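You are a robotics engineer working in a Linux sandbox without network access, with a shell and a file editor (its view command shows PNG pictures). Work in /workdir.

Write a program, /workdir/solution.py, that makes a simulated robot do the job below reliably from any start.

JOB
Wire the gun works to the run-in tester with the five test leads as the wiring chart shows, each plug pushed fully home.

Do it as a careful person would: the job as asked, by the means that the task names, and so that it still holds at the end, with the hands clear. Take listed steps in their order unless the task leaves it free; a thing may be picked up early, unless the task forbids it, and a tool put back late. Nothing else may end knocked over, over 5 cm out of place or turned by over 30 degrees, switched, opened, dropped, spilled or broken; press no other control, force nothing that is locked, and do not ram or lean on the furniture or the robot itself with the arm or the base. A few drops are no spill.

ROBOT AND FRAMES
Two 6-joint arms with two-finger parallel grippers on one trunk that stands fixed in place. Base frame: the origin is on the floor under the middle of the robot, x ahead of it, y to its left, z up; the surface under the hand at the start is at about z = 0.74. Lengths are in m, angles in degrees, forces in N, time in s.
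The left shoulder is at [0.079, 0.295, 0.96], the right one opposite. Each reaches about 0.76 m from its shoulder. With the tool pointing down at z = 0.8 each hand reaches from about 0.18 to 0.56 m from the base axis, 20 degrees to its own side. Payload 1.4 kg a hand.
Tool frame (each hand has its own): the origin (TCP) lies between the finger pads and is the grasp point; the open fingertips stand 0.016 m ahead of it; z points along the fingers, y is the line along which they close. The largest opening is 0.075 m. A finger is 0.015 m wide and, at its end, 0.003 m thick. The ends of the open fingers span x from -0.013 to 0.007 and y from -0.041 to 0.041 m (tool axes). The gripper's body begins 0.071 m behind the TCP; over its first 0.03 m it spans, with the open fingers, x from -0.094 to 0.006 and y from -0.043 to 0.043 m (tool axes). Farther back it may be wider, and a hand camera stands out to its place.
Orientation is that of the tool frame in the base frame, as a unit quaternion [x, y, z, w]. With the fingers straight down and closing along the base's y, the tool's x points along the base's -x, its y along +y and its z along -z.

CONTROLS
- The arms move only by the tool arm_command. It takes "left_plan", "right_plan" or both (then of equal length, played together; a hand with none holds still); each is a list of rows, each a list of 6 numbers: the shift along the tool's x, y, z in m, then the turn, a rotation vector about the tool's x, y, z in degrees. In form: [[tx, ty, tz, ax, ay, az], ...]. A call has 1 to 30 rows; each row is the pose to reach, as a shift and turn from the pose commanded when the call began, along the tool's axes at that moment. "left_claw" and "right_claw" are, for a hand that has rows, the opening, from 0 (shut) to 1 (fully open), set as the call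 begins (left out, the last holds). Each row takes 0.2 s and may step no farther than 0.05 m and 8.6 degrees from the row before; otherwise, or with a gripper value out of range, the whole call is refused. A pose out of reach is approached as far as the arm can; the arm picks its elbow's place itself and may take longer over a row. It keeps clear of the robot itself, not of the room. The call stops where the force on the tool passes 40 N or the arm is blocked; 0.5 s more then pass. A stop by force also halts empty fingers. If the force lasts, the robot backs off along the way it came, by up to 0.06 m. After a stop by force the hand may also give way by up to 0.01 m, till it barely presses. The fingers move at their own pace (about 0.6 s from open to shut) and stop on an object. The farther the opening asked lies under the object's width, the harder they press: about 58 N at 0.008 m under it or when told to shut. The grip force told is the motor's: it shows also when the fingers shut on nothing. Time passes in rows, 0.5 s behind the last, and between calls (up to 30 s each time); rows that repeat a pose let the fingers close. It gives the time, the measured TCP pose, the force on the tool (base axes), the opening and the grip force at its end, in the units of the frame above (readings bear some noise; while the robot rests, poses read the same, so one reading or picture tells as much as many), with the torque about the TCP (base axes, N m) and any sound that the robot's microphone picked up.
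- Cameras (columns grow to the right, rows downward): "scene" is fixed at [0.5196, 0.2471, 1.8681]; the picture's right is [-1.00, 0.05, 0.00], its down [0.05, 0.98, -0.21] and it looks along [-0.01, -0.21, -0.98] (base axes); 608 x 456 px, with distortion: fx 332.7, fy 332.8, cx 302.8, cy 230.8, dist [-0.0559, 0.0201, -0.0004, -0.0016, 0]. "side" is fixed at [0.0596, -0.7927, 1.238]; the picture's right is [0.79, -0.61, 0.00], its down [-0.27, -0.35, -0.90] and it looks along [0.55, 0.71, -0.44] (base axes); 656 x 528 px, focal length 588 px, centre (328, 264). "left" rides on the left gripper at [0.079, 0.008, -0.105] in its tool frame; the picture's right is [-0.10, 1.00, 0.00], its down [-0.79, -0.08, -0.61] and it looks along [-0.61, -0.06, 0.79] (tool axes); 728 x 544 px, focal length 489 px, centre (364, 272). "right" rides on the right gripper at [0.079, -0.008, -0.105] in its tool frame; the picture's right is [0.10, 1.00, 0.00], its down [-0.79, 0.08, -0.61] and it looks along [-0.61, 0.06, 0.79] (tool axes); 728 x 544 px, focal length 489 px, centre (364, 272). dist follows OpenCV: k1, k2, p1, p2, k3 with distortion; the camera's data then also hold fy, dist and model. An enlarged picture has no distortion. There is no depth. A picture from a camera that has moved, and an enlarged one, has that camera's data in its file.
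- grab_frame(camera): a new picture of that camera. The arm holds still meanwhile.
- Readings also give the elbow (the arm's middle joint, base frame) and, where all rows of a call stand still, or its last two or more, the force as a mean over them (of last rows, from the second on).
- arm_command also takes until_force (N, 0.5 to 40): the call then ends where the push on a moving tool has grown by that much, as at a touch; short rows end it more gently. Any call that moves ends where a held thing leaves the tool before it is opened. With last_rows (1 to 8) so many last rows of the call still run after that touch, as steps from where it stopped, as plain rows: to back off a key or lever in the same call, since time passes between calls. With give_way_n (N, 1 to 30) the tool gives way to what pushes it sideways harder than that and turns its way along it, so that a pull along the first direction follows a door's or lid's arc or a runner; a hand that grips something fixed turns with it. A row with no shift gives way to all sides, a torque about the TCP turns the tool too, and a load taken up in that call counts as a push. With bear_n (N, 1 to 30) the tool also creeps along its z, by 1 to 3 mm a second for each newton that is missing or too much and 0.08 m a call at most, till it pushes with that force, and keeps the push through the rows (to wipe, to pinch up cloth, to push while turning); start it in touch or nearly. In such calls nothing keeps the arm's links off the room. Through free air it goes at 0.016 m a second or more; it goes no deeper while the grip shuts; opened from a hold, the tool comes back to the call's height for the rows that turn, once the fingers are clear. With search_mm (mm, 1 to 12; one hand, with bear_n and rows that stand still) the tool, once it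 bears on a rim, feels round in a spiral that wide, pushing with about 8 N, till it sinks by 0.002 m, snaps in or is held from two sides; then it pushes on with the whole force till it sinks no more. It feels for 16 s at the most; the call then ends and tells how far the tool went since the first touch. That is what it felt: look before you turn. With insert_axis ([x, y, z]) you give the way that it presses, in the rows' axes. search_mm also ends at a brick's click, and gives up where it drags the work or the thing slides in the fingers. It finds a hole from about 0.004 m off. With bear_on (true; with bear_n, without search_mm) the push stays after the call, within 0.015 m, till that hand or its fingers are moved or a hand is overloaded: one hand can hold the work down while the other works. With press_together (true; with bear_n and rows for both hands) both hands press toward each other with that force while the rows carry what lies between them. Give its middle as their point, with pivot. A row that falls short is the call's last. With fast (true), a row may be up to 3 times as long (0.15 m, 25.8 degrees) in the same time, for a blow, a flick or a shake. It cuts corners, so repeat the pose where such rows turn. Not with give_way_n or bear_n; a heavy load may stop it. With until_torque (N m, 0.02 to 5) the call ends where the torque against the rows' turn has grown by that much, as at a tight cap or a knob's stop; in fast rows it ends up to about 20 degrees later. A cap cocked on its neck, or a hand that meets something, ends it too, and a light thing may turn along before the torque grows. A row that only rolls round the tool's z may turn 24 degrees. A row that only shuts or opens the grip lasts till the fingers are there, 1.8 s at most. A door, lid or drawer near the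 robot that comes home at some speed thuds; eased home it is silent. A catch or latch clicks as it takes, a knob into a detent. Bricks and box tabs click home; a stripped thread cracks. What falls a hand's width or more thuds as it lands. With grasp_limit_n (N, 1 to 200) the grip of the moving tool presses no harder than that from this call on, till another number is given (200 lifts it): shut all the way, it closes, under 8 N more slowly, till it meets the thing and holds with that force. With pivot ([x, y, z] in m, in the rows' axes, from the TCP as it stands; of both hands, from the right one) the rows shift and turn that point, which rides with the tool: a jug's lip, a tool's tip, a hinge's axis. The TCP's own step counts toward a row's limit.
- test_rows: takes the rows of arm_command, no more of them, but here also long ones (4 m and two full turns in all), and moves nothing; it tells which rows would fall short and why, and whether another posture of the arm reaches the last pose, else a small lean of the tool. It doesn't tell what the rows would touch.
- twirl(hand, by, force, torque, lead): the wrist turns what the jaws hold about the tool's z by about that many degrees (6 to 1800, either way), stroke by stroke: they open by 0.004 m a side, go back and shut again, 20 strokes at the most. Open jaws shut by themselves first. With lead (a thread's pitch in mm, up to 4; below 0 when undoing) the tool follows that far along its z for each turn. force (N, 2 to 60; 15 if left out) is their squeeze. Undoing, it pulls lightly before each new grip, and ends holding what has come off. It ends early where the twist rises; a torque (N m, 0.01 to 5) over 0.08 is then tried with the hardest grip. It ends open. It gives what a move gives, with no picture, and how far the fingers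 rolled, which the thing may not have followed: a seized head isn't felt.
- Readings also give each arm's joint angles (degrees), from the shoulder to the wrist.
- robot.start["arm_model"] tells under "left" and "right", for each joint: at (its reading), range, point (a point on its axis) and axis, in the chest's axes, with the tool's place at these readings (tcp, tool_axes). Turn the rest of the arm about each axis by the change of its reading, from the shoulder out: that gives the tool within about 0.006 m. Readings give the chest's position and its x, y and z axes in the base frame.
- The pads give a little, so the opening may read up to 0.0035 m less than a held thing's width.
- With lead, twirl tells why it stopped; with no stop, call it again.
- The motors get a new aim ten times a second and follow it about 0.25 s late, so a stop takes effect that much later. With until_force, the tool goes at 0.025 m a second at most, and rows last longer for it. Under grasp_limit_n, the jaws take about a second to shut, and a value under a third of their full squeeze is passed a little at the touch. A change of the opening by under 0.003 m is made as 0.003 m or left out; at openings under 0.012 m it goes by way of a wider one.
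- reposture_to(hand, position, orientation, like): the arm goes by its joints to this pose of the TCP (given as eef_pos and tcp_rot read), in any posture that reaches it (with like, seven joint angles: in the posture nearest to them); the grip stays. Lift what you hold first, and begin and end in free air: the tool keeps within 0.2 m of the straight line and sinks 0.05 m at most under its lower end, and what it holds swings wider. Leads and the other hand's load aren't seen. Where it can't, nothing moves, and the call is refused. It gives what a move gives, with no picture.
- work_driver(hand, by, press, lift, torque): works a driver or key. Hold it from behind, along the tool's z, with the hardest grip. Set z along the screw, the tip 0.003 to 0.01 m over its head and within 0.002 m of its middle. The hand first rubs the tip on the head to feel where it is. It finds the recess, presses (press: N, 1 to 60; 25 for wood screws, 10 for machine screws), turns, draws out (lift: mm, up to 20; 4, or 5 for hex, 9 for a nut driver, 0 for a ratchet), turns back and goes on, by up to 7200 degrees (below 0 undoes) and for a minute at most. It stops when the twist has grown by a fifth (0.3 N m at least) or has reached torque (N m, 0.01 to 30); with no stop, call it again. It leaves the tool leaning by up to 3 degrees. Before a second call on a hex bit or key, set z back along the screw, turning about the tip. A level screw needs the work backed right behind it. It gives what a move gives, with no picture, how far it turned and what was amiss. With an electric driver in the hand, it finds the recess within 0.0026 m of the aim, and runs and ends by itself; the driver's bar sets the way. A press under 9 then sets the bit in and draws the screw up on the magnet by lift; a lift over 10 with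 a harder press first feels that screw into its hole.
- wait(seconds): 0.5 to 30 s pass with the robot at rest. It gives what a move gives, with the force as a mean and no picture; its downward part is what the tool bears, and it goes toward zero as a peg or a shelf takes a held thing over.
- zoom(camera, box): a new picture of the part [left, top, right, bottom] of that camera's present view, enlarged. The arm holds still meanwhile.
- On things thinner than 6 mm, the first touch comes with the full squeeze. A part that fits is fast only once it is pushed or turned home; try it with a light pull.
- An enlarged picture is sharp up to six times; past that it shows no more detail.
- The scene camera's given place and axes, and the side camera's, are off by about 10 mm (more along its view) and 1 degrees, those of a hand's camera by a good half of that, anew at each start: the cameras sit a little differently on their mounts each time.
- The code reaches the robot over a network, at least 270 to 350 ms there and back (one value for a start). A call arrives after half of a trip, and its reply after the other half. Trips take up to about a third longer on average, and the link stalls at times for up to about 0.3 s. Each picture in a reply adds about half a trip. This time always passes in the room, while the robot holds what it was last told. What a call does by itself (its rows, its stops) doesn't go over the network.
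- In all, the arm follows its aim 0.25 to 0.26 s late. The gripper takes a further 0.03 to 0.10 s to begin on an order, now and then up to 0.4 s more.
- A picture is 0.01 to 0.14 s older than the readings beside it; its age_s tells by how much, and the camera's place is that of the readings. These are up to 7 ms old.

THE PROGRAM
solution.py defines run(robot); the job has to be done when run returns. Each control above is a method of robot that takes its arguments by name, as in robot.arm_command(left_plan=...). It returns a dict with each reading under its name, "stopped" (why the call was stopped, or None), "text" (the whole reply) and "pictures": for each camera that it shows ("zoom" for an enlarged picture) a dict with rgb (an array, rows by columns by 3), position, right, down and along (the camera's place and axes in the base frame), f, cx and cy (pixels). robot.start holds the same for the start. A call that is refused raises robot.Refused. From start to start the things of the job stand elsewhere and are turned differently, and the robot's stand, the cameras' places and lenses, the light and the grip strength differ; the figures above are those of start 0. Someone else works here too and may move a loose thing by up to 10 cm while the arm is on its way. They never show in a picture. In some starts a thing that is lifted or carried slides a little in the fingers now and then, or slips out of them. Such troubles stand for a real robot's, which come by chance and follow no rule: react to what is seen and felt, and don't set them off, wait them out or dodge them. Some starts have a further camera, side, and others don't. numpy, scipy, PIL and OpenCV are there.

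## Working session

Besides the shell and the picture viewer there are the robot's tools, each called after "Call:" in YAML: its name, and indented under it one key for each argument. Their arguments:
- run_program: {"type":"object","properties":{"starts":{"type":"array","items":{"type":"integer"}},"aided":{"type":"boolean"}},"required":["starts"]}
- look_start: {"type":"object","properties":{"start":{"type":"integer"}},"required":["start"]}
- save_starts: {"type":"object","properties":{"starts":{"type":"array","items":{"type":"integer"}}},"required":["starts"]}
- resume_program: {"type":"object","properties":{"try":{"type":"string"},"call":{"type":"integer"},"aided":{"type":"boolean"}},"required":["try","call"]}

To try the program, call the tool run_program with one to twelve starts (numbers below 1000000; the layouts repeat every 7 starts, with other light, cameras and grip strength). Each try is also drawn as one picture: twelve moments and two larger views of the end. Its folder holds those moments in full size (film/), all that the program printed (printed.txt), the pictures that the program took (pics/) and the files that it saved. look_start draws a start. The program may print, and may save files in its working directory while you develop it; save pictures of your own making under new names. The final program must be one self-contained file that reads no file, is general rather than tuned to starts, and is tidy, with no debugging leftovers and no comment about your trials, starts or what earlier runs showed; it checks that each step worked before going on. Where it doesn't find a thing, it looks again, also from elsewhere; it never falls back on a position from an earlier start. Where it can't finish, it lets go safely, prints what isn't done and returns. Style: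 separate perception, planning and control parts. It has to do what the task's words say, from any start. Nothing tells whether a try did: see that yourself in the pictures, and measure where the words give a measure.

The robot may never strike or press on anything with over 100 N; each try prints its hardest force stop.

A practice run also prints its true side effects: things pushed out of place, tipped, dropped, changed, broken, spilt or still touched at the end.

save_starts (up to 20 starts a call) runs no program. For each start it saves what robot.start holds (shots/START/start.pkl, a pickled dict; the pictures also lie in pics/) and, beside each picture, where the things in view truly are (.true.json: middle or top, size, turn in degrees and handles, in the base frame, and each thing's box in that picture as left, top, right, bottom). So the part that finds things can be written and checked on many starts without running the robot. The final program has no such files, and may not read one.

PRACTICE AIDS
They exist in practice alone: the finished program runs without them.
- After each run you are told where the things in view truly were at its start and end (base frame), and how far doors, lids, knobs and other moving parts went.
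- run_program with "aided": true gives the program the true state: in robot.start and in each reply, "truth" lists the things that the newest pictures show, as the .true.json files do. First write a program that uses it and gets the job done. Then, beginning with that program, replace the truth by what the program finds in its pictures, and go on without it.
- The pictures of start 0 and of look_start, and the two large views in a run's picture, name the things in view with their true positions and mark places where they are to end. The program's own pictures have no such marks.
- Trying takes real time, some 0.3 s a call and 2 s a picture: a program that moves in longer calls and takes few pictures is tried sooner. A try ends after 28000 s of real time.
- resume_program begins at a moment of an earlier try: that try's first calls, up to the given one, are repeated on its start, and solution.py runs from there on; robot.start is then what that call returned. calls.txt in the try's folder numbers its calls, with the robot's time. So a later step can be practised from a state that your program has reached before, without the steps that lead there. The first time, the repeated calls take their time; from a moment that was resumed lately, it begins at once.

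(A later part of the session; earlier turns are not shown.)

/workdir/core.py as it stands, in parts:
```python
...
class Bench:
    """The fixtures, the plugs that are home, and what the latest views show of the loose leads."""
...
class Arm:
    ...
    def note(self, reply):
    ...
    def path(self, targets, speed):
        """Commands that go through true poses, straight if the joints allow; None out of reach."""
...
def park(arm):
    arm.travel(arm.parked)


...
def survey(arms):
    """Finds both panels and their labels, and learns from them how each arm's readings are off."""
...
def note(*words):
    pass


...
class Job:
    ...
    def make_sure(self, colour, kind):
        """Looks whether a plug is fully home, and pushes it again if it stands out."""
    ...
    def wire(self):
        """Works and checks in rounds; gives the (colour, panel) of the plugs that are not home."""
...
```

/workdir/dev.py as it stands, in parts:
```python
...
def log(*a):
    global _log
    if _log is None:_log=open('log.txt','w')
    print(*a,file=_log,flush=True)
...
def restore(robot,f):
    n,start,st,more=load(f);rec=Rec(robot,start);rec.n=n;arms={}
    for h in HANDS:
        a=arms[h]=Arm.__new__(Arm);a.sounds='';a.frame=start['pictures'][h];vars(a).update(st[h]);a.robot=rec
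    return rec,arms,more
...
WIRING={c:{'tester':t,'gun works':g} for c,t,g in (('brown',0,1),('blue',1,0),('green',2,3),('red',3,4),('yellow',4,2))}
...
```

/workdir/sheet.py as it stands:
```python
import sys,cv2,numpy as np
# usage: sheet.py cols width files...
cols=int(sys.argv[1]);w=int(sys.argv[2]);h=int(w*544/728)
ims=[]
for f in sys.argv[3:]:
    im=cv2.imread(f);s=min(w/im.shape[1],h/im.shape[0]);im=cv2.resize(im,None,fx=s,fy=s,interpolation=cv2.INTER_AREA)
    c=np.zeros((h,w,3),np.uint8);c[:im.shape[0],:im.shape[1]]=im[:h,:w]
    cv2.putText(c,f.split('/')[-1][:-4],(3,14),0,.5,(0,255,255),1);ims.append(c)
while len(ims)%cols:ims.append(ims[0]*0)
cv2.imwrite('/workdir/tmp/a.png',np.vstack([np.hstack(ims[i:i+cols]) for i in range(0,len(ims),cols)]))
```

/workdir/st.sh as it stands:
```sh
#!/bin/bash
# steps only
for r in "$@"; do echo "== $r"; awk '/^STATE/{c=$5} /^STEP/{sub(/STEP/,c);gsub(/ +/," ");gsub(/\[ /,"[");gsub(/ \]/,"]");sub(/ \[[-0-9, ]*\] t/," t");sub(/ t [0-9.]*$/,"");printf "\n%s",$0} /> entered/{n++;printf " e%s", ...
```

Call:
run_program:
  starts: [165,166]
  aided: false

```text
start 165: the program ran to its end; ended at 140 s after 80 calls; force stops 0; side effects: none; picture: runs/046_start165/film.png
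truly, at the start (base frame, m): brown test lead middle [0.572, -0.324, 0.743]; brown plug middle [0.429, -0.337, 0.747], turned -23.0 degrees; brown plug middle [0.418, -0.29, 0.747], turned 113.0 degrees; blue test lead middle [0.535, 0.282, 0.744]; blue plug middle [0.379, 0.269, 0.747], turned -128.0 degrees; blue plug middle [0.401, 0.312, 0.747], turned -3.0 degrees; green test lead middle [0.557, 0.35, 0.743]; green plug middle [0.407, 0.385, 0.747], turned 26.0 degrees; green plug middle [0.425, 0.43, 0.747], turned 19.0 degrees; red test lead middle [0.587, -0.445, 0.743]; red plug middle [0.442, -0.499, 0.747], turned -9.0 degrees; red plug middle [0.433, -0.452, 0.747], turned -51.0 degrees; yellow test lead middle [0.622, 0.45, 0.743]; yellow plug middle [0.485, 0.521, 0.747], turned -36.0 degrees; yellow plug middle [0.513, 0.56, 0.747], turned -99.0 degrees
truly, at the end (base frame, m): brown test lead middle [0.572, -0.324, 0.743]; brown plug middle [0.429, -0.337, 0.747], turned -23.0 degrees; brown plug middle [0.418, -0.29, 0.747], turned 113.0 degrees; blue test lead middle [0.535, 0.282, 0.744]; blue plug middle [0.379, 0.269, 0.747], turned -128.0 degrees; blue plug middle [0.401, 0.312, 0.747], turned -3.0 degrees; green test lead middle [0.557, 0.35, 0.743]; green plug middle [0.407, 0.385, 0.747], turned 26.0 degrees; green plug middle [0.425, 0.43, 0.747], turned 19.0 degrees; red test lead middle [0.587, -0.445, 0.743]; red plug middle [0.442, -0.499, 0.747], turned -9.0 degrees; red plug middle [0.433, -0.452, 0.747], turned -51.0 degrees; yellow test lead middle [0.622, 0.45, 0.743]; yellow plug middle [0.485, 0.521, 0.747], turned -36.0 degrees; yellow plug middle [0.513, 0.56, 0.747], turned -99.0 degrees

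start 166: the program ran to its end; ended at 138 s after 80 calls; force stops 0; side effects: none; picture: runs/046_start166/film.png
truly, at the start (base frame, m): brown test lead middle [0.557, -0.385, 0.743]; brown plug middle [0.406, -0.357, 0.747], turned 65.0 degrees; brown plug middle [0.422, -0.313, 0.747], turned 83.0 degrees; blue test lead middle [0.538, 0.199, 0.773]; blue plug middle [0.413, 0.241, 0.747], turned 74.0 degrees; blue plug middle [0.435, 0.284, 0.747], turned -42.0 degrees; green test lead middle [0.638, 0.323, 0.743]; green plug middle [0.484, 0.333, 0.747], turned 24.0 degrees; green plug middle [0.495, 0.38, 0.747], turned 28.0 degrees; red test lead middle [0.604, -0.435, 0.743]; red plug middle [0.459, -0.489, 0.747], turned 170.0 degrees; red plug middle [0.451, -0.443, 0.747], turned -6.0 degrees; yellow test lead middle [0.522, 0.546, 0.743]; yellow plug middle [0.377, 0.493, 0.747], turned 11.0 degrees; yellow plug middle [0.368, 0.54, 0.747], turned -51.0 degrees
truly, at the end (base frame, m): brown test lead middle [0.557, -0.385, 0.743]; brown plug middle [0.406, -0.357, 0.747], turned 65.0 degrees; brown plug middle [0.422, -0.313, 0.747], turned 83.0 degrees; blue test lead middle [0.538, 0.199, 0.773]; blue plug middle [0.413, 0.241, 0.747], turned 74.0 degrees; blue plug middle [0.435, 0.284, 0.747], turned -42.0 degrees; green test lead middle [0.638, 0.323, 0.743]; green plug middle [0.484, 0.333, 0.747], turned 24.0 degrees; green plug middle [0.495, 0.38, 0.747], turned 28.0 degrees; red test lead middle [0.604, -0.435, 0.743]; red plug middle [0.459, -0.489, 0.747], turned 170.0 degrees; red plug middle [0.451, -0.443, 0.747], turned -6.0 degrees; yellow test lead middle [0.522, 0.546, 0.743]; yellow plug middle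 [0.377, 0.493, 0.747], turned 11.0 degrees; yellow plug middle [0.368, 0.54, 0.747], turned -51.0 degrees
```

```bash
cd /workdir && grep -h -E "WIRING|names" runs/046_start16?/log.txt; cat > solution.py <<'EOF'
import sys;sys.path.insert(0,"/workdir")
from dev import *
def run(robot):
    try:
        rec,arms,m=restore(robot,'/workdir/runs/046_start165/survey.state');rec.n=651;rec.limit=1400
        for a in arms.values():
            a.note(robot.start);a.commanded=a.read
        b=Bench(m['panels'],WIRING);b.seated={(c,k) for c in WIRING for k in b.panels if c!='yellow'};b.snapped=b.seated-{('red','tester')}
        job=Job(arms,b);job.active=arms['left']
        log('SURE',job.make_sure('red','tester'));log('END',job.wire());park(job.active)
    except BaseException: log(traceback.format_exc())
EOF
```

```text
    > names gun works [0.97 0.97 0.98 0.99 0.99]
    > names tester [0.98 0.94 0.97 0.99 1.  ]
WIRING OK
    > names gun works [0.   0.96 0.97 0.98 0.99]
    > names tester [0.   0.75 0.96 0.97 0.97]
WIRING OK
```

Call:
resume_program:
  try: "runs/044_start165"
  call: 651
  aided: false

```text
start 165: the program ran to its end; ended at 2804 s after 893 calls; force stops 0; side effects: none; picture: runs/047_start165/film.png
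truly, at the start (base frame, m): brown test lead middle [0.572, -0.324, 0.743]; brown plug middle [0.429, -0.337, 0.747], turned -23.0 degrees; brown plug middle [0.418, -0.29, 0.747], turned 113.0 degrees; blue test lead middle [0.535, 0.282, 0.744]; blue plug middle [0.379, 0.269, 0.747], turned -128.0 degrees; blue plug middle [0.401, 0.312, 0.747], turned -3.0 degrees; green test lead middle [0.557, 0.35, 0.743]; green plug middle [0.407, 0.385, 0.747], turned 26.0 degrees; green plug middle [0.425, 0.43, 0.747], turned 19.0 degrees; red test lead middle [0.587, -0.445, 0.743]; red plug middle [0.442, -0.499, 0.747], turned -9.0 degrees; red plug middle [0.433, -0.452, 0.747], turned -51.0 degrees; yellow test lead middle [0.622, 0.45, 0.743]; yellow plug middle [0.485, 0.521, 0.747], turned -36.0 degrees; yellow plug middle [0.513, 0.56, 0.747], turned -99.0 degrees
truly, at the end (base frame, m): brown test lead middle [0.342, 0.059, 0.753]; brown plug middle [0.467, 0.213, 0.776], turned 90.0 degrees; brown plug middle [0.467, -0.111, 0.776], turned -42.0 degrees; blue test lead middle [0.349, 0.052, 0.753]; blue plug middle [0.467, -0.067, 0.776], turned 15.0 degrees; blue plug middle [0.467, 0.169, 0.776], turned -27.0 degrees; green test lead middle [0.436, -0.004, 0.79]; green plug middle [0.411, -0.169, 0.747], turned -110.0 degrees; green plug middle [0.46, 0.126, 0.776], turned 68.0 degrees; red test lead middle [0.409, -0.097, 0.78]; red plug middle [0.467, 0.081, 0.776], turned -90.0 degrees; red plug middle [0.467, -0.243, 0.776], turned -75.0 degrees; yellow test lead middle [0.387, -0.069, 0.768]; yellow plug middle [0.467, -0.155, 0.776], turned -91.0 degrees; yellow plug middle [0.467, 0.037, 0.776], turned 81.0 degrees
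Taking the red plug out of the tester, as the green lead seems to be caught behind it.
Trying again, as the right hand is held back.
Trying again, as the green lead would not follow.
Trying again, as the green lead is no longer where it was.
Trying again, as the green lead would not follow.
Trying again, as the green lead is no longer where it was.
Trying again, as the green lead would not follow.
Trying again, as the green lead is no longer where it was.
Left for later, as no plug of the green lead can be taken.
Trying again, as the green lead would not follow.
Trying again, as the left hand was stopped on its way.
Trying again, as the left hand was stopped on its way.
Left for later, as no plug of the green lead can be taken.
Left for later, as no plug of the green lead can be taken.
Left for later, as no plug of the green lead can be taken.
Left for later, as no plug of the green lead can be taken.
Left for later, as no plug of the green lead can be taken.
```

```bash
cd /workdir; cp tmp/solution_next.py solution.py; ./st.sh 047_start165; grep -n "PRINT" runs/047_start165/log.txt | head -4; n=$(grep -n "right hand is held back" runs/047_start165/log.txt | head -1 | cut -d: -f1); sed -n "$((n-32)),$((n+8))p" runs/047_start165/log.txt | cut -c1-220
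```

```text
== 047_start165
 g-2.4 P15 P18 P21 P25! g-2.1 <Taking the red plug out of the tester, as the green lead seems to be caught behind it.> P0 P0 P0! P0 P0 P0 P0 P0 P0 < R hand is held back.>
781 pull green R [.42 .03] 64 f22 -> [.26 -0.2] < green lead would not follow.>
828 pull green L [.39 .06] -168 r22 -> [.26 -.04] < green lead gone.>
870 pull green L [.37 .05] -154 r12 -> [.26 -.14] < green lead would not follow.>
923 pull green L [.42 .07] -148 f-8 -> [.26 -.14] < green lead gone.>
965 pull green L [.36 .04] -159 r12 -> [.26 -.16] < green lead would not follow.>
1018 pull green L [.43 .08] 46 r-8 -> [.28 -.16] < green lead gone.> <LATER no plug of the green lead can be taken.> P0 P0 P0 P0! < green lead would not follow.>
1092 drag red L [.24 -.00] 66 r3 -> [.41 .04] < L stopped.>
1107 drag red L [.24 -.00] 66 r3 -> [.41 .04] < L stopped.>
1133 pull red R [.22 -.06] 116 r3 -> [.28 -.18]
1156 IN red R [.32 -.12] 48 tester P8 e11.2 P15! g0.9
1203 drag yellow L [.47 .52] 143 r3 -> [.51 0.3]
1228 drag yellow L [.50 .56] 142 f3 -> [.43 .28]
1254 drag yellow L [.41 .28] 159 r22 -> [.47 .48]
1270 IN yellow L [.47 .48] 99 tester P8 e12.2 P15! g0.3
1317 pull yellow L [.37 .26] 164 r12 -> [0.3 .36]
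1340 IN yellow L [.37 .27] -37 gun P8 e9.7 P15! g0.7 g-0.2 g0.1 g-0.2 g-0. g-0.7 g-0.1 g0.3 g0. <LATER no plug of the green lead can be taken.> g-0.2 g0. g0.2 g0. g-0.7 g0. g0.3 g0. <LATER no plug of the green lead can be taken.> g-0.1 g0.2 g0.2 g-0.3 g-0.6 g-0.1 g0.3 g0.2 <LATER no plug of the green lead can be taken.> g-0. g0.1 g0.2 g-0.1 g-0.6 g-0. g0.3 g0.1 <LATER no plug of the green lead can be taken.> g-0.1 g0. g0.2 g-0.2 g-0.6 g0. g0.3 g0. <LATER no plug of the green lead can be taken.> g-0.1 g0.1 g0.2 g-0.1 g-0.6 g0. g0.4 g1.9
END [('green', 'gun'), ('green', 'tester')]
32:PRINT Taking the red plug out of the tester, as the green lead seems to be caught behind it.
123:PRINT Trying again, as the right hand is held back.
171:PRINT Trying again, as the green lead would not follow.
212:PRINT Trying again, as the green lead is no longer where it was.
  c725 t=1372.1 l n=5 [0.3727 0.4771 0.9716] [-0.1  0.1  0.6] e=[ 2.8 -2.4  1.6  0.5 -0.1 -0. ] F=[-0.5 -0.7 -0.6] gap=0.0 g=39.2 
  c726 picture 25
  c727 t=1374.5 l n=5 [0.4502 0.3996 0.9618] [-0.1  8.1  0.2] e=[ 0.7 -1.3  1.9  0.1 -0.1 -0.2] F=[ 0.8  0.9 -0.9] gap=0.075 g=0.2 
  c728 picture 26
  c729 t=1377.6 l n=8 [0.3828 0.1593 0.9685] [0.2 0.6 0. ] e=[ 2.8 -1.5 -1.3  0.  -0.6  0.1] F=[-2.6  0.2 -1.1] gap=0.0 g=40.1 
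  c730 picture 27
  c731 t=1380.1 l n=5 [0.2842 0.0993 0.9368] [  0.2 -10.2   0.6] e=[ 3.9 -1.1 -3.1  0.6  0.3  0.1] F=[ 2.4 -1.7  0.6] gap=0.075 g=0.1 
  c732 picture 28
  c733 t=1384.0 l n=11 [0.2717 0.4574 0.9516] [0.1 0.1 0.4] e=[ 1.7 -2.3  1.6  0.4 -0.1  0.2] F=[-1.8 -0.7 -1.3] gap=0.075 g=0.1 
  c734 t=1388.8 r n=19 [0.4296 0.1233 0.8235] [-0.4 32.4  5.4] e=[ 1.2 -0.5  5.   0.3  0.5  0.1] F=[0.8 0.8 1.1] gap=0.0279 g=0.1 
  c735 picture 29
    > panel 258 [-0.4 -0.2  0.  -0.1  0.  -0. ]
  c736 t=1390.8 r n=3 [0.4345 0.1241 0.793 ] [-0.3 32.7  4.8] e=[-3.5 -1.   2.   0.1  0.8  0.1] F=[-1.6 -2.4 -0.1] gap=0.0279 g=0.1 
  c737 t=1392.2 r n=3 [0.45   0.1255 0.786 ] [-0.4 33.6  5.3] e=[-0.7 -0.2  4.3  0.4  0.2 -0. ] F=[-0.9 -0.3  0.9] gap=0.0279 g=0.0 
  c738 t=1393.7 r n=3 [0.4492 0.1254 0.7847] [-0.4 33.3  5. ] e=[ 0.1  1.1  4.8  0.4 -0.  -0. ] F=[0.1 1.9 0.8] gap=0.0279 g=0.2 
  c739 t=1395.1 r n=3 [0.4483 0.1241 0.7816] [-0.5 33.2  4.9] e=[ 0.4  1.1  2.5  0.3 -0.2 -0.2] F=[1.5 0.9 0.3] gap=0.0279 g=0.4 
  c740 t=1397.3 r n=2 [0.4482 0.1249 0.7818] [-0.1 33.1  5.2] e=[ 0.3  1.9  2.7  0.5 -0.1  0.3] F=[-0.1 -0.9  0. ] gap=0.0147 g=49.0 
    > grasp [-0.5 -1.   2.  44.8 -0.1 -0.3]
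  c741 t=1400.9 r n=14 [0.4463 0.1255 0.7815] [-0.  35.1  5.3] e=[ 8.9  4.1  2.5  0.7 -2.   0.3] F=[ 4.   4.1 -0.1] gap=0.0145 g=48.4 
    > pressed 0.0  [12.4  1.5  1.2  0.3 -2.1  0.2]
  c742 t=1404.6 r n=14 [0.4439 0.1267 0.7815] [-0.6 36.5  6.5] e=[18.3  5.8  2.5  1.9 -3.4 -0.4] F=[5.3 5.1 0. ] gap=0.0143 g=47.2 
    > pressed 0.0  [10.1  2.3  2.2  1.4 -3.6 -0.5]
  c743 t=1408.2 r n=14 [0.442 0.127 0.782] [-1.1 37.8  7.4] e=[28.2  6.8  3.1  2.9 -4.6 -1.1] F=[12.7 10.1 -0.2] gap=0.0143 g=47.3 
    > pressed 0.0  [ 8.4  2.3  3.7  2.3 -4.9 -1.3]
  c744 t=1411.9 r n=14 [0.4383 0.1267 0.781 ] [-2.  38.9  8.1] e=[36.1  7.3  2.1  3.7 -5.6 -2.2] F=[11.1  5.9 -1.3] gap=0.0141 g=46.4 
    > pressed 0.0  [ 4.7  1.3  3.5  3.  -6.  -2.3]
  c745 t=1415.5 r n=14 [0.4357 0.127  0.7822] [-2.1 40.1  9.2] e=[45.1  8.7  3.4  4.9 -6.7 -2.5] F=[16.1 10.  -3.3] gap=0.0141 g=46.6 
    > pressed 0.0  [ 2.3  1.4  5.6  4.  -7.2 -2.6]
  c746 t=1419.2 r n=14 [0.4313 0.1276 0.7829] [-2.9 41.3 10.3] e=[52.1 10.6  4.1  6.1 -7.8 -3.5] F=[15.1  6.5 -3.3] gap=0.0141 g=46.3 
    > pressed 0.0  [-2.1  1.4  7.1  5.1 -8.5 -3.6]
  c747 t=1420.6 r n=3 [0.4284 0.1286 0.7841] [-4.2 42.6 12.9] e=[67.7 12.9  8.8  8.8 -9.  -5.1] F=[23.7 12.8 -6.3] gap=0.0145 g=48.2 
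  c748 t=1422.5 r n=5 [0.4317 0.1272 0.7833] [-3.8 43.3 12.5] e=[ 4.3 -2.2 -0.7 -0.5 -0.6  0.1] F=[ 0.7 -0.8 -0.5] gap=0.0143 g=47.5 
PRINT Trying again, as the right hand is held back.
  c749 t=1423.9 r n=3 [0.4294 0.1284 0.7833] [-5.1 45.9 15.1] e=[30.  -1.9  5.6  2.1 -3.2 -1.7] F=[10.6  4.   0.2] gap=0.0143 g=47.6 
  c750 t=1425.6 r n=4 [0.4308 0.1272 0.7828] [-4.4 46.3 14.7] e=[ 2.  -1.7 -0.4 -0.5 -0.4  0.5] F=[-0.4 -2.2 -1.1] gap=0.0143 g=47.4 
  c751 t=1427.1 r n=2 [0.4301 0.1268 0.7821] [-5.1 45.7 14.9] e=[ 1.3 -2.1 -1.2 -0.3  0.2  0. ] F=[ 0.2 -0.7 -0.2] gap=0.0281 g=0.0 
  c752 t=1428.6 r n=3 [0.4096 0.1252 0.8181] [-5.3 45.  14.9] e=[-0.7 -1.2 -3.8  0.1  0.6 -0. ] F=[-0.1 -2.6 -0.3] gap=0.0281 g=0.1 
SURE False
  c753 t=1433.1 r n=18 [ 0.2591 -0.4185  0.9405] [ 0.  -9.9  0. ] e=[-1.   0.9  0.5 -0.  -0.1 -0.1] F=[-0.4  1.1 -0.5] gap=0.075 g=0.1 
  c754 picture 30
  c755 t=1435.5 r n=5 [ 0.3699 -0.4805  0.9711] [-0.1 -0.2 -0.6] e=[-0.2 -1.5  1.3 -0.7  0.2 -0.2] F=[-2.   1.4 -1. ] gap=0.0 g=39.8 
```

```bash
cd /workdir && R=runs/047_start165; n=$(grep -n "pressed 0.0" $R/log.txt | head -1 | cut -d: -f1); sed -n "$((n-3)),$((n+12))p" $R/log.txt | cut -c1-200; grep -E "picture (3[0-9]|4[0-2])$" $R/log.txt | tr '\n' ' '; python3 sheet.py 3 530 $R/p029.jpg $R/p027.jpg $R/p033.jpg $R/p038.jpg $R/p039.jpg $R/p040.jpg; echo; grep -h -B2 "pressed 0.0" runs/04[03]_start*/log.txt runs/039_start*/log.txt | grep pressed | cut -c1-80 | head -40
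```

```text
  c699 t=1315.9 r n=2 [0.4468 0.0801 0.7799] [-0.2 32.8 -0.3] e=[-1.8 -0.5 -1.3  0.   0.4 -0.1] F=[1.4 0.9 0.3] gap=0.013 g=51.8 
    > grasp [ 0.6  1.1  4.1 45.3 -0.2 -0.2]
  c700 t=1319.7 r n=14 [0.4453 0.0811 0.7795] [-0.7 34.6  0.1] e=[ 7.4  2.  -1.5  0.4 -1.4 -0.4] F=[ 5.5  5.6 -0.9] gap=0.013 g=51.7 
    > pressed 0.0  [12.7 -0.5  0.9  0.1 -1.9 -0.3]
  c701 t=1323.3 r n=14 [0.4424 0.0823 0.7785] [-1.5 36.   1.7] e=[16.3  3.6 -2.4  2.1 -2.6 -1.2] F=[5.7 3.5 0.2] gap=0.013 g=52.3 
    > pressed 0.0  [ 9.9  0.3  0.9  1.6 -3.2 -1.1]
  c702 t=1327.0 r n=14 [0.4116 0.0762 0.7763] [-0.1 32.6 -1.4] e=[-2.6 -2.  -5.4 -0.9  0.8  0.2] F=[1.9 1.2 0. ] gap=0.013 g=52.0  || heard: pop
    > pressed 0.0 heard: pop [-21.2  -5.1  -3.7  -1.4   0.2   0.3]
  c703 t=1328.4 r n=3 [0.3922 0.0748 0.777 ] [-0.2 32.3 -1.1] e=[-2.3 -2.5 -4.5 -0.7  1.2  0.1] F=[ 1.3  2.4 -1.2] gap=0.013 g=51.8 
  c704 t=1329.9 r n=3 [0.3906 0.0725 0.7954] [-0.1 31.5 -1.7] e=[-1.2 -2.3 -6.5 -0.7  0.7  0.1] F=[-0.1 -0.3 -0.5] gap=0.013 g=52.5 
  c705 t=1339.2 r n=15 [ 0.2492 -0.0259  0.8409] [69.9 32.3  0.4] e=[-0.4 -0.4 -0.1 -0.3  0.4 -0.3] F=[1.  1.8 0.3] gap=0.013 g=52.0 {'until_force': 14.0}
  c706 t=1341.6 r n=8 [ 0.2496 -0.0262  0.7797] [69.7 32.7  0.1] e=[ 0.  -0.6  3.7  0.   0.  -0.4] F=[-1.4 -0.2  1.9] gap=0.013 g=51.6 
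  c707 t=1343.0 r n=3 [ 0.2485 -0.0259  0.7723] [69.8 32.7  0.1] e=[-0.5  0.2  3.3 -0.1  0.1  0. ] F=[-0.7 -0.3  1.3] gap=0.013 g=52.2 
  c708 t=1344.5 r n=3 [ 0.2501 -0.0257  0.757 ] [69.9 32.9  0.3] e=[-0.5  0.3  6.1  0.2  0.3  0.1] F=[-1.4 -1.2  5.1] gap=0.013 g=52.0 
  c709 t=1346.0 r n=3 [ 0.2496 -0.0256  0.7568] [69.6 33.1  0.4] e=[-0.6  0.9  8.8  0.6  0.5 -0. ] F=[-4.1 -4.4  7.4] gap=0.013 g=52.4 
  c710 t=1347.4 r n=2 [ 0.2521 -0.0258  0.7568] [69.6 33.1 -0. ] e=[ 1.9  0.7  8.8  0.5  0.1 -0.1] F=[-0.7 -2.4  7. ] gap=0.0279 g=0.1 
  c754 picture 30   c756 picture 31   c758 picture 32   c760 picture 33   c762 picture 34   c765 picture 35   c767 picture 36   c769 picture 37   c771 picture 38   c773 picture 39   c775 picture 40   c777 picture 41   c779 picture 42 
    > pressed 0.0  [10.1 -0.6  0.4 -1.  -1.3  0.1]
    > pressed 0.0 heard: pop [-6.9  2.4  0.8 -0.  -0.5  0.2]
    > pressed 0.0  [10.3 -1.6  0.6 -1.1 -1.7  0.5]
    > pressed 0.0 heard: pop [-7.5  1.4  2.1 -0.3 -0.4  0.3]
    > pressed 0.0  [13.   0.4  0.4  0.5 -1.6 -0.3]
    > pressed 0.0  [11.5  1.4  1.1  2.  -2.9 -0.6]
    > pressed 0.0  [ 9.6  1.7  1.9  2.4 -4.4 -1.1]
    > pressed 0.0  [ 7.5  1.8  3.7  3.7 -6.  -2.1]
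    > pressed 0.0  [ 5.1  2.3  4.7  4.5 -7.7 -2.8]
    > pressed 0.0  [ 2.6  2.6  5.5  5.9 -8.9 -4.1]
    > pressed 0.0  [12.2 -2.3  0.5 -1.4 -1.7  0.6]
    > pressed 0.0  [10.9 -1.1  3.2 -1.9 -3.6  1.3]
    > pressed 0.0  [ 8.3 -1.2  5.8 -2.5 -5.6  1.7]
    > pressed 0.0  [10.  -1.3  7.6  1.4 -7.1  1.8]
    > pressed 0.0  [ 8.3 -1.4  7.5 -0.3 -8.4  2.5]
    > pressed 0.0 heard: pop [-17.2   0.3   9.6   1.3  -7.    1.7]
    > pressed 0.0  [12.8 -1.6  0.3 -1.2 -1.8  0.7]
    > pressed 0.0  [12.  -0.8  1.4 -1.7 -3.5  1.3]
    > pressed 0.0 heard: pop [-18.4   0.8   0.5  -0.5  -0.6   0.5]
```

View /workdir/tmp/a.png

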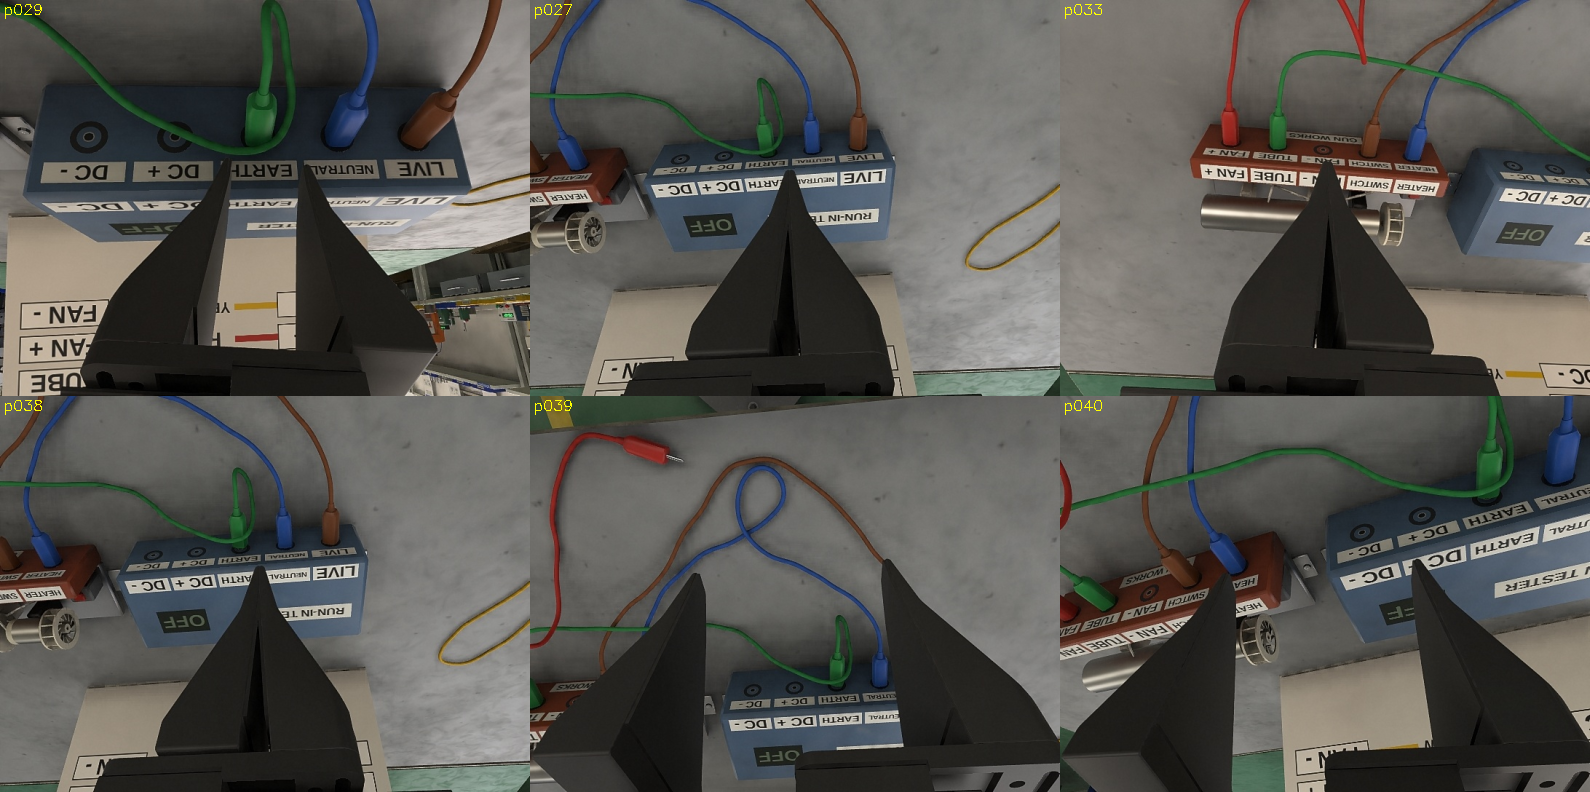

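```bash
cd /workdir; ls; wc -l src/*.py; cat src/j_skills.py
```

```text
__pycache__
ba0.py
ba1.py
ba2.py
ba3.py
build.sh
cl.sh
core.py
dev.py
ex.py
final.sh
hold.py
ins.py
lastview.py
lg.sh
lib.py
log.txt
maps.py
pan.py
pics
pl.sh
runs
seg.sh
sheet.py
shots
solution.py
src
st.sh
start0
sub.py
t1.py
t2.py
t3.py
t4.py
t5.py
t6.py
t_bal.py
t_bal2.py
t_cal.py
t_caught.py
t_caught2.py
t_caught3.py
t_chart.py
t_chart2.py
t_chart3.py
t_gap.py
t_pan.py
t_plug.py
t_tip.py
tmp
zooms.py
   237 src/a_geometry.py
   270 src/b_panels.py
   185 src/c_plugs.py
    88 src/d_calib.py
   227 src/e_bench.py
   101 src/f_chart.py
   322 src/g_plan.py
   220 src/h_arm.py
   121 src/i_survey.py
   328 src/j_skills.py
   257 src/k_job.py
  2356 total

# =============================================================================
# Control: handling a plug
# =============================================================================

FLAT_GAPS = (0.0105, 0.0145)        # the fingers' opening on a plug's sides
EDGE_GAPS = (0.0105, 0.0190)        # and on one that lies rolled onto an edge
FIRST_PUSH = 8.0
PUSHES = (15.0, 18.0, 21.0, HARDEST_PUSH)
SNAG_FORCES = (14.0, 22.0)          # the second is for postures where friction alone passes the first
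MOST_TUGS = 5
MOST_TIP = 18.0
PIN_TIP = pose(PIN_LENGTH * X)
AIM_OFFSETS = ((0, 0), (0, 0), (0, 0.0015), (0.0015, 0), (-0.0015, 0), (0, -0.0015))


def note(*words):
    pass


def sight_plug(arm, bench, colour, plug):
    """The lying plug's pose from a new look, which shows whether it is still there."""
    middle = apply(plug, PLUG_MIDDLE)
    places = bench.places(PLUG_RADIUS)
    row, column = np.rint((middle[:2] - PLACES[0, 0]) / CELL).astype(int)
    nearby = places[max(row - 35, 0):row + 36, max(column - 35, 0):column + 36]
    fits = [(match + 0.04 * (seen[:3, 0] @ plug[:3, 0] - 1), seen)
            for match, seen in find_plugs(bench.screen(arm.look()), colour, nearby, (0, 11, 22))]
    for _, seen in distinct_plugs(fits, 0.5):
        if np.linalg.norm(apply(seen, PLUG_MIDDLE) - middle) < 0.025:
            return seen
    raise Setback(f"the {colour} plug is no longer where it was")


def zoom_on_plug(arm, colour, guesses, doubt, least_agreeing=0.22):
    """A plug's pose, close to one of the guesses, from an enlarged picture."""
    camera = View(arm.frame, arm.pose @ arm.model.mount, 1.0)
    extent = np.ptp(camera.project(PLUG_BODY, guesses[0]), axis=0).max()
    view = arm.look(apply(guesses[0], PLUG_MIDDLE), max(1.35 * extent + 70, 170))
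    evidence = plug_evidence(view, colour)
    seen, agreeing = max((fit_plug([view], colour, guess, doubt) for guess in guesses),
                         key=lambda fit: fit[1] + plug_match(view, evidence, fit[0]))
    note("zoom", round(agreeing, 2), pose_error(inverse(guesses[0]) @ seen, np.eye(4)))
    if agreeing < least_agreeing:
        raise Setback(f"the {colour} plug cannot be made out")
    return seen


def locate_socket(arm, bench, colour, kind):
    """A socket's pose as the hand's camera sees it now; None where its panel cannot be made out."""
    known, view, fits = bench.panels[kind], arm.look(), []
    for y, z in product((0.0, -0.004, 0.004), repeat=2):
        fits.append(fit_panel(view, kind, known @ pose([0, y, z]), 0.004, 0.02))
        if fits[-1][1] > 110:
            break
    panel, agreeing = max(fits, key=lambda fit: fit[1])
    note("panel", agreeing, pose_error(panel, known))
    return panel @ inverse(known) @ bench.socket(colour, kind) if agreeing > 45 else None


def zoom_on_socket(arm, bench, colour, kind):
    """An enlarged view of a socket, and the socket's pose as that shows it."""
    socket = locate_socket(arm, bench, colour, kind)
    if socket is None:
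        socket = bench.socket(colour, kind)
    return arm.look(apply(socket, PLUG_MIDDLE), 200), socket


def measure_gap(arm, bench, colour, kind):
    """How far a plug stands out from its socket; None where the camera sees no plug there."""
    view, socket = zoom_on_socket(arm, bench, colour, kind)
    return plug_gap(view, colour, socket)


def find_caught_lead(arm, bench, colour, kind):
    """The lead that is caught behind a plug: one seen at its socket or close under it, else its own."""
    others = [other for other in LEAD_COLOURS if other not in (colour, LIKE_PAINT.get(kind))]
    bench.forget()
    bench.absorb(arm.look())
    return (lead_across(*zoom_on_socket(arm, bench, colour, kind), others)
            or bench.lead_under(colour, kind) or colour)


class Handling:
    """One hand's work on one plug.

    While the plug is held, `hold` is its pose in the tool's frame, leaving out its `roll` about the pin.
    """

    def __init__(self, arm, bench, colour):
        self.arm, self.bench, self.colour = arm, bench, colour
        self.hold = self.origin = None
        self.roll, self.carried = 0.0, False

    @property
    def plug(self):
        return self.arm.pose @ self.hold

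    def tool(self, plug):
        """The tool's pose that has the held plug at this pose."""
        return plug @ inverse(self.hold)

    def holds_plug(self):
        least, most = EDGE_GAPS if abs(self.roll) > 15 else FLAT_GAPS
        return least < self.arm.gap < most

    def check_hold(self):
        if not self.holds_plug():
            raise Setback(f"the {self.colour} plug is not properly between the fingers")

    def take(self, plug, grip):
        """Comes down on a lying plug, looking again on the way, and shuts the fingers on it."""
        arm = self.arm
        arm.travel(shifted(grip.on(plug), HOVER * Z), opening=0.05)
        plug = sight_plug(arm, self.bench, self.colour, plug)
        if not can_take(self.bench, arm, plug, grip, 0.002):
            raise Setback(f"the {self.colour} plug has moved out of reach")
        arm.move(shifted(grip.on(plug), 0.025 * Z), opening=GRASP_OPENING)
        guesses = [rolled(pitched(level(plug), pitch), roll)
                   for pitch in {0, round(pitch_of(plug[:, 0]))} for roll in (0, 22, -22, 45)]
        plug = zoom_on_plug(arm, self.colour, guesses, (0.004, 0.004, 0.002, 0.15, 0.03, 0.05))
        arm.steer(shifted(grip.on(plug), 0.007 * Z))
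        arm.settle(grip.on(plug), 0.0022)
        if grip is PLUGGING_GRIP:
            plug = zoom_on_plug(arm, self.colour, [plug], (0.002, 0.002, 0.001, 0.1, 0.02, 0.03))
            arm.settle(grip.on(plug), 0.0028)
        self.origin = level(plug)
        self.grasp(plug, grip)

    def pinch(self, stretch, grip):
        """Comes down on a stretch of the lead and shuts the fingers on it, their tips on the bench."""
        arm = self.arm
        arm.travel(shifted(stretch @ grip.tool, HOVER * Z), opening=0.05)
        self.bench.forget()
        self.bench.absorb(arm.look())
        points = PLACES[self.bench.lead(self.colour)]
        seen = lead_stretch(points, apply(stretch, PLUG_MIDDLE)[:2], self.bench.height) if len(points) else None
        if seen is None:
            raise Setback(f"the {self.colour} lead is no longer where it was")
        stretch = shifted(stretch, apply(seen, PLUG_MIDDLE) - apply(stretch, PLUG_MIDDLE))
        arm.move(shifted(stretch @ grip.tool, 0.02 * Z), opening=0.022)
        arm.steer(shifted(stretch @ grip.tool, 0.007 * Z))
        arm.settle(shifted(stretch @ grip.tool, -0.002 * Z), 0.003, 2)
        arm.set_fingers(0.0)
        self.hold, self.origin = inverse(grip.tool), stretch

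    def grasp(self, plug, grip):
        """Shuts the fingers, which centre the plug and, unless they meet its edges, square it."""
        self.arm.set_fingers(0.0)
        off = pose_error(inverse(self.arm.pose @ inverse(grip.tool)) @ plug, np.eye(4))
        note("grasp", off)
        self.hold = inverse(grip.tool) @ small_pose(off * [1, 0, 1, 0, grip is PLUGGING_GRIP, 0])
        self.roll = np.degrees(off[3])
        self.check_hold()

    def drag(self, poses):
        """Lifts the plug a little and draws it through these poses, unless its lead gets caught.

        The joints' friction also stops the hand at times, but then it gets on at the next go.
        """
        arm = self.arm
        arm.move(shifted(arm.pose, DRAG_RISE * Z))
        tools, stalls = [self.tool(held) for held in poses], 0
        for _ in range(MOST_TUGS):
            start = arm.pose
            with suppress(Setback):
                return arm.move(*tools, speed=0.2, until_force=SNAG_FORCES[stalls])
            stalls = stalls + 1 if np.linalg.norm(pose_error(arm.pose, start)[:3]) < 0.025 else 0
            if stalls == len(SNAG_FORCES):
                break
            tools = tools[leg_of([start, *tools], arm.pose):]
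        raise Setback(f"the {self.colour} lead would not follow")

    def put_down(self):
        """Lays the plug on the bench below and leaves it there."""
        lying = level(self.plug)
        lying[2, 3] = self.origin[2, 3] + 0.001
        self.arm.move(self.tool(shifted(lying, 0.015 * Z)))
        self.arm.steer(self.tool(lying))
        self.arm.settle(self.tool(lying), 0.003, 1)
        self.let_go(HOVER * Z)
        return lying

    def let_go(self, way):
        self.hold = None
        self.arm.set_fingers(GRASP_OPENING)
        self.arm.move(shifted(self.arm.pose, way))

    def plug_in(self, kind):
        """Carries the plug round to its socket, guides the pin in and pushes it home."""
        arm = self.arm
        self.measure_hold()
        home, _ = plugging_pose(arm, self.bench.socket(self.colour, kind), inverse(self.hold))
        self.carried = True
        hoist = plan_hoist(self.bench, arm, self.colour, self.plug, kind)
        if hoist is not None:
            arm.travel(self.tool(hoist))
        arm.travel(self.tool(shifted(home @ pose(-0.06 * X), 0.012 * Z)))
        self.check_hold()
        arm.move(self.tool(shifted(home @ pose(-0.036 * X), 0.006 * Z)))
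        home = self.measure_home(kind, home)
        for offset in AIM_OFFSETS:
            self.approach(home, 0.015)
            self.check_hold()
            home = self.measure_home(kind, home)
            self.measure_hold((0, -24, 24, -38, 38))
            if self.enter(kind, shifted(home, [0, *offset])):
                self.bench.seated.add((self.colour, kind))
                return self.press_home(kind, home)
        raise Setback(f"the {self.colour} plug would not go into the {kind}")

    def measure_hold(self, tips=(0,), least_agreeing=0.2):
        """Looks how the plug sits in the fingers, where it may have tipped by these angles."""
        rolls, roll_doubt = ((0.0,), 0.01) if self.arm.gap < FLAT_GAPS[1] else ((self.roll, 25, 45, -25), 0.1)
        guesses = [rolled(pitched(self.plug, tip, PLUGGING_GRIP.tool[:3, 3]), roll) for tip in tips for roll in rolls]
        doubt = (0.001, 0.0005, 0.001, roll_doubt, 0.02, 0.01)
        seen = zoom_on_plug(self.arm, self.colour, guesses, doubt, least_agreeing)
        if seen[:3, 0] @ self.plug[:3, 0] < np.cos(np.radians(MOST_TIP)):
            raise Setback(f"the {self.colour} plug has tipped in the fingers")
        self.roll = np.degrees(pose_error(inverse(self.plug) @ seen, np.eye(4))[3])
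        self.hold = inverse(self.arm.pose) @ rolled(seen, -self.roll)

    def measure_home(self, kind, home):
        """The plug's place in its socket, corrected by what the hand's camera sees now."""
        socket = locate_socket(self.arm, self.bench, self.colour, kind)
        return home if socket is None else pose(socket[:3, 3], home[:3, :3])

    def tip_error(self, home):
        """Where the pin's tip is from the socket's mouth, and how it is turned."""
        return pose_error(self.plug @ PIN_TIP, home)

    def approach(self, home, distance):
        """Steps to this distance from the socket; gives how far aside the tip then is.

        The tip keeps to the camera's line of sight, along which a wrong distance does no harm.
        """
        axis, sight = home[:3, 0], home[:3, 3] - (self.arm.pose @ self.arm.model.mount)[:3, 3]
        sight /= sight @ axis
        self.arm.steer(self.tool(shifted(home, -distance * (sight if distance > 0 else axis)) @ inverse(PIN_TIP)))
        error = self.tip_error(home)[:3]
        note("tip", self.tip_error(home))
        return np.linalg.norm(error - (error @ axis) * sight)

    def enter(self, kind, home):
        """Puts the pin into its socket and tries it with a light push; True where it went in.

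        The joints stick in very short steps, so a poor approach is begun again, not corrected.
        """
        arm, axis = self.arm, home[:3, 0]
        for runs_left in (3, 2, 1, 0):
            self.approach(home, 0.009)
            if self.approach(home, 0.003) < 0.0013 or not runs_left:
                break
            self.approach(home, 0.022)
            self.approach(home, 0.015)
        self.approach(home, -0.003)
        arm.sounds = ""
        self.press(home, FIRST_PUSH, 0.008)
        if "snap" in arm.sounds:
            return True
        self.check_hold()
        self.measure_hold(least_agreeing=0.0)       # so close up, the panel tints the plug's edges
        error = self.tip_error(self.measure_home(kind, home))
        note("entered", error)
        if error[:3] @ axis > 0.003:
            return True
        arm.move(shifted(arm.pose, -0.022 * axis))
        return False

    def press(self, home, force, advance=0.0):
        self.arm.press(apply(self.hold, PIN_LENGTH / 2 * X), home[:3, 0], force, advance)
        note("pressed", force, self.arm.sounds, self.tip_error(home))

    def press_home(self, kind, home):
        """Pushes firmly, then harder until the plug has snapped in, and lets go; tells whether it has."""
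        self.origin = None
        self.press(home, PUSHES[0], 0.003)
        for force in PUSHES[1:]:
            if "snap" not in self.arm.sounds:
                self.press(home, force)
        if "snap" in self.arm.sounds:
            self.bench.snapped.add((self.colour, kind))
        self.let_go(0.05 * Z - 0.025 * home[:3, 0])
        return (self.colour, kind) in self.bench.snapped

    def take_in_socket(self, kind, gap):
        """Takes hold of a plug that sits in its socket with this gap; gives its pose when home."""
        arm = self.arm
        home, _ = plugging_pose(arm, self.bench.socket(self.colour, kind))
        arm.travel(shifted(home @ pose(-(gap + 0.02) * X) @ PLUGGING_GRIP.tool, 0.035 * Z), opening=GRASP_OPENING)
        home = self.measure_home(kind, home)
        plug = home @ pose(-gap * X)
        arm.steer(shifted(plug @ PLUGGING_GRIP.tool, 0.012 * Z - 0.008 * X))
        arm.settle(plug @ PLUGGING_GRIP.tool, 0.002)
        self.grasp(rolled(plug, 45), PLUGGING_GRIP)
        arm.sounds = ""
        return home

    def unplug(self, kind, poses):
        """Pulls a plug straight out of its socket, draws it off through two poses and lowers it through the rest."""
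        home = self.take_in_socket(kind, 0.0)
        for _ in range(6):
            self.press(home, 0.0, -0.012)
            if self.tip_error(home)[:3] @ home[:3, 0] < 0.0:
                break
        else:
            raise Setback(f"the {self.colour} plug would not come out of the {kind}")
        self.bench.vacate(self.colour, kind)
        self.origin, self.carried = level(home @ pose(-0.12 * X)), True
        self.origin[2, 3] = self.bench.height + PLUG_RADIUS + 0.002
        self.arm.steer(self.tool(self.plug @ pose(-0.02 * X)))
        self.drag(poses[:2])
        self.arm.move(*map(self.tool, poses[2:]), speed=0.06)
        self.put_down()

    def give_up(self):
        """Lays down what is still held: where it was taken from, if it has been lifted to the fixtures."""
        arm = self.arm
        lost = self.hold is None or self.origin is None or self.carried and arm.gap < FLAT_GAPS[0]
        rise = 0.0 if lost else self.plug[2, 3] - self.origin[2, 3]
        with suppress(Setback):
            if rise > 0.008:
                if self.carried:
                    arm.steer(self.tool(self.plug @ pose(-0.03 * X)))       # held back if the pin has caught
                if self.carried or rise > 2 * DRAG_RISE:
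                    arm.travel(self.tool(shifted(self.origin, DRAG_RISE * Z)))
                return self.put_down()
        self.let_go(0.04 * Z - (0.02 * X if self.carried or self.origin is None else 0.0))
```

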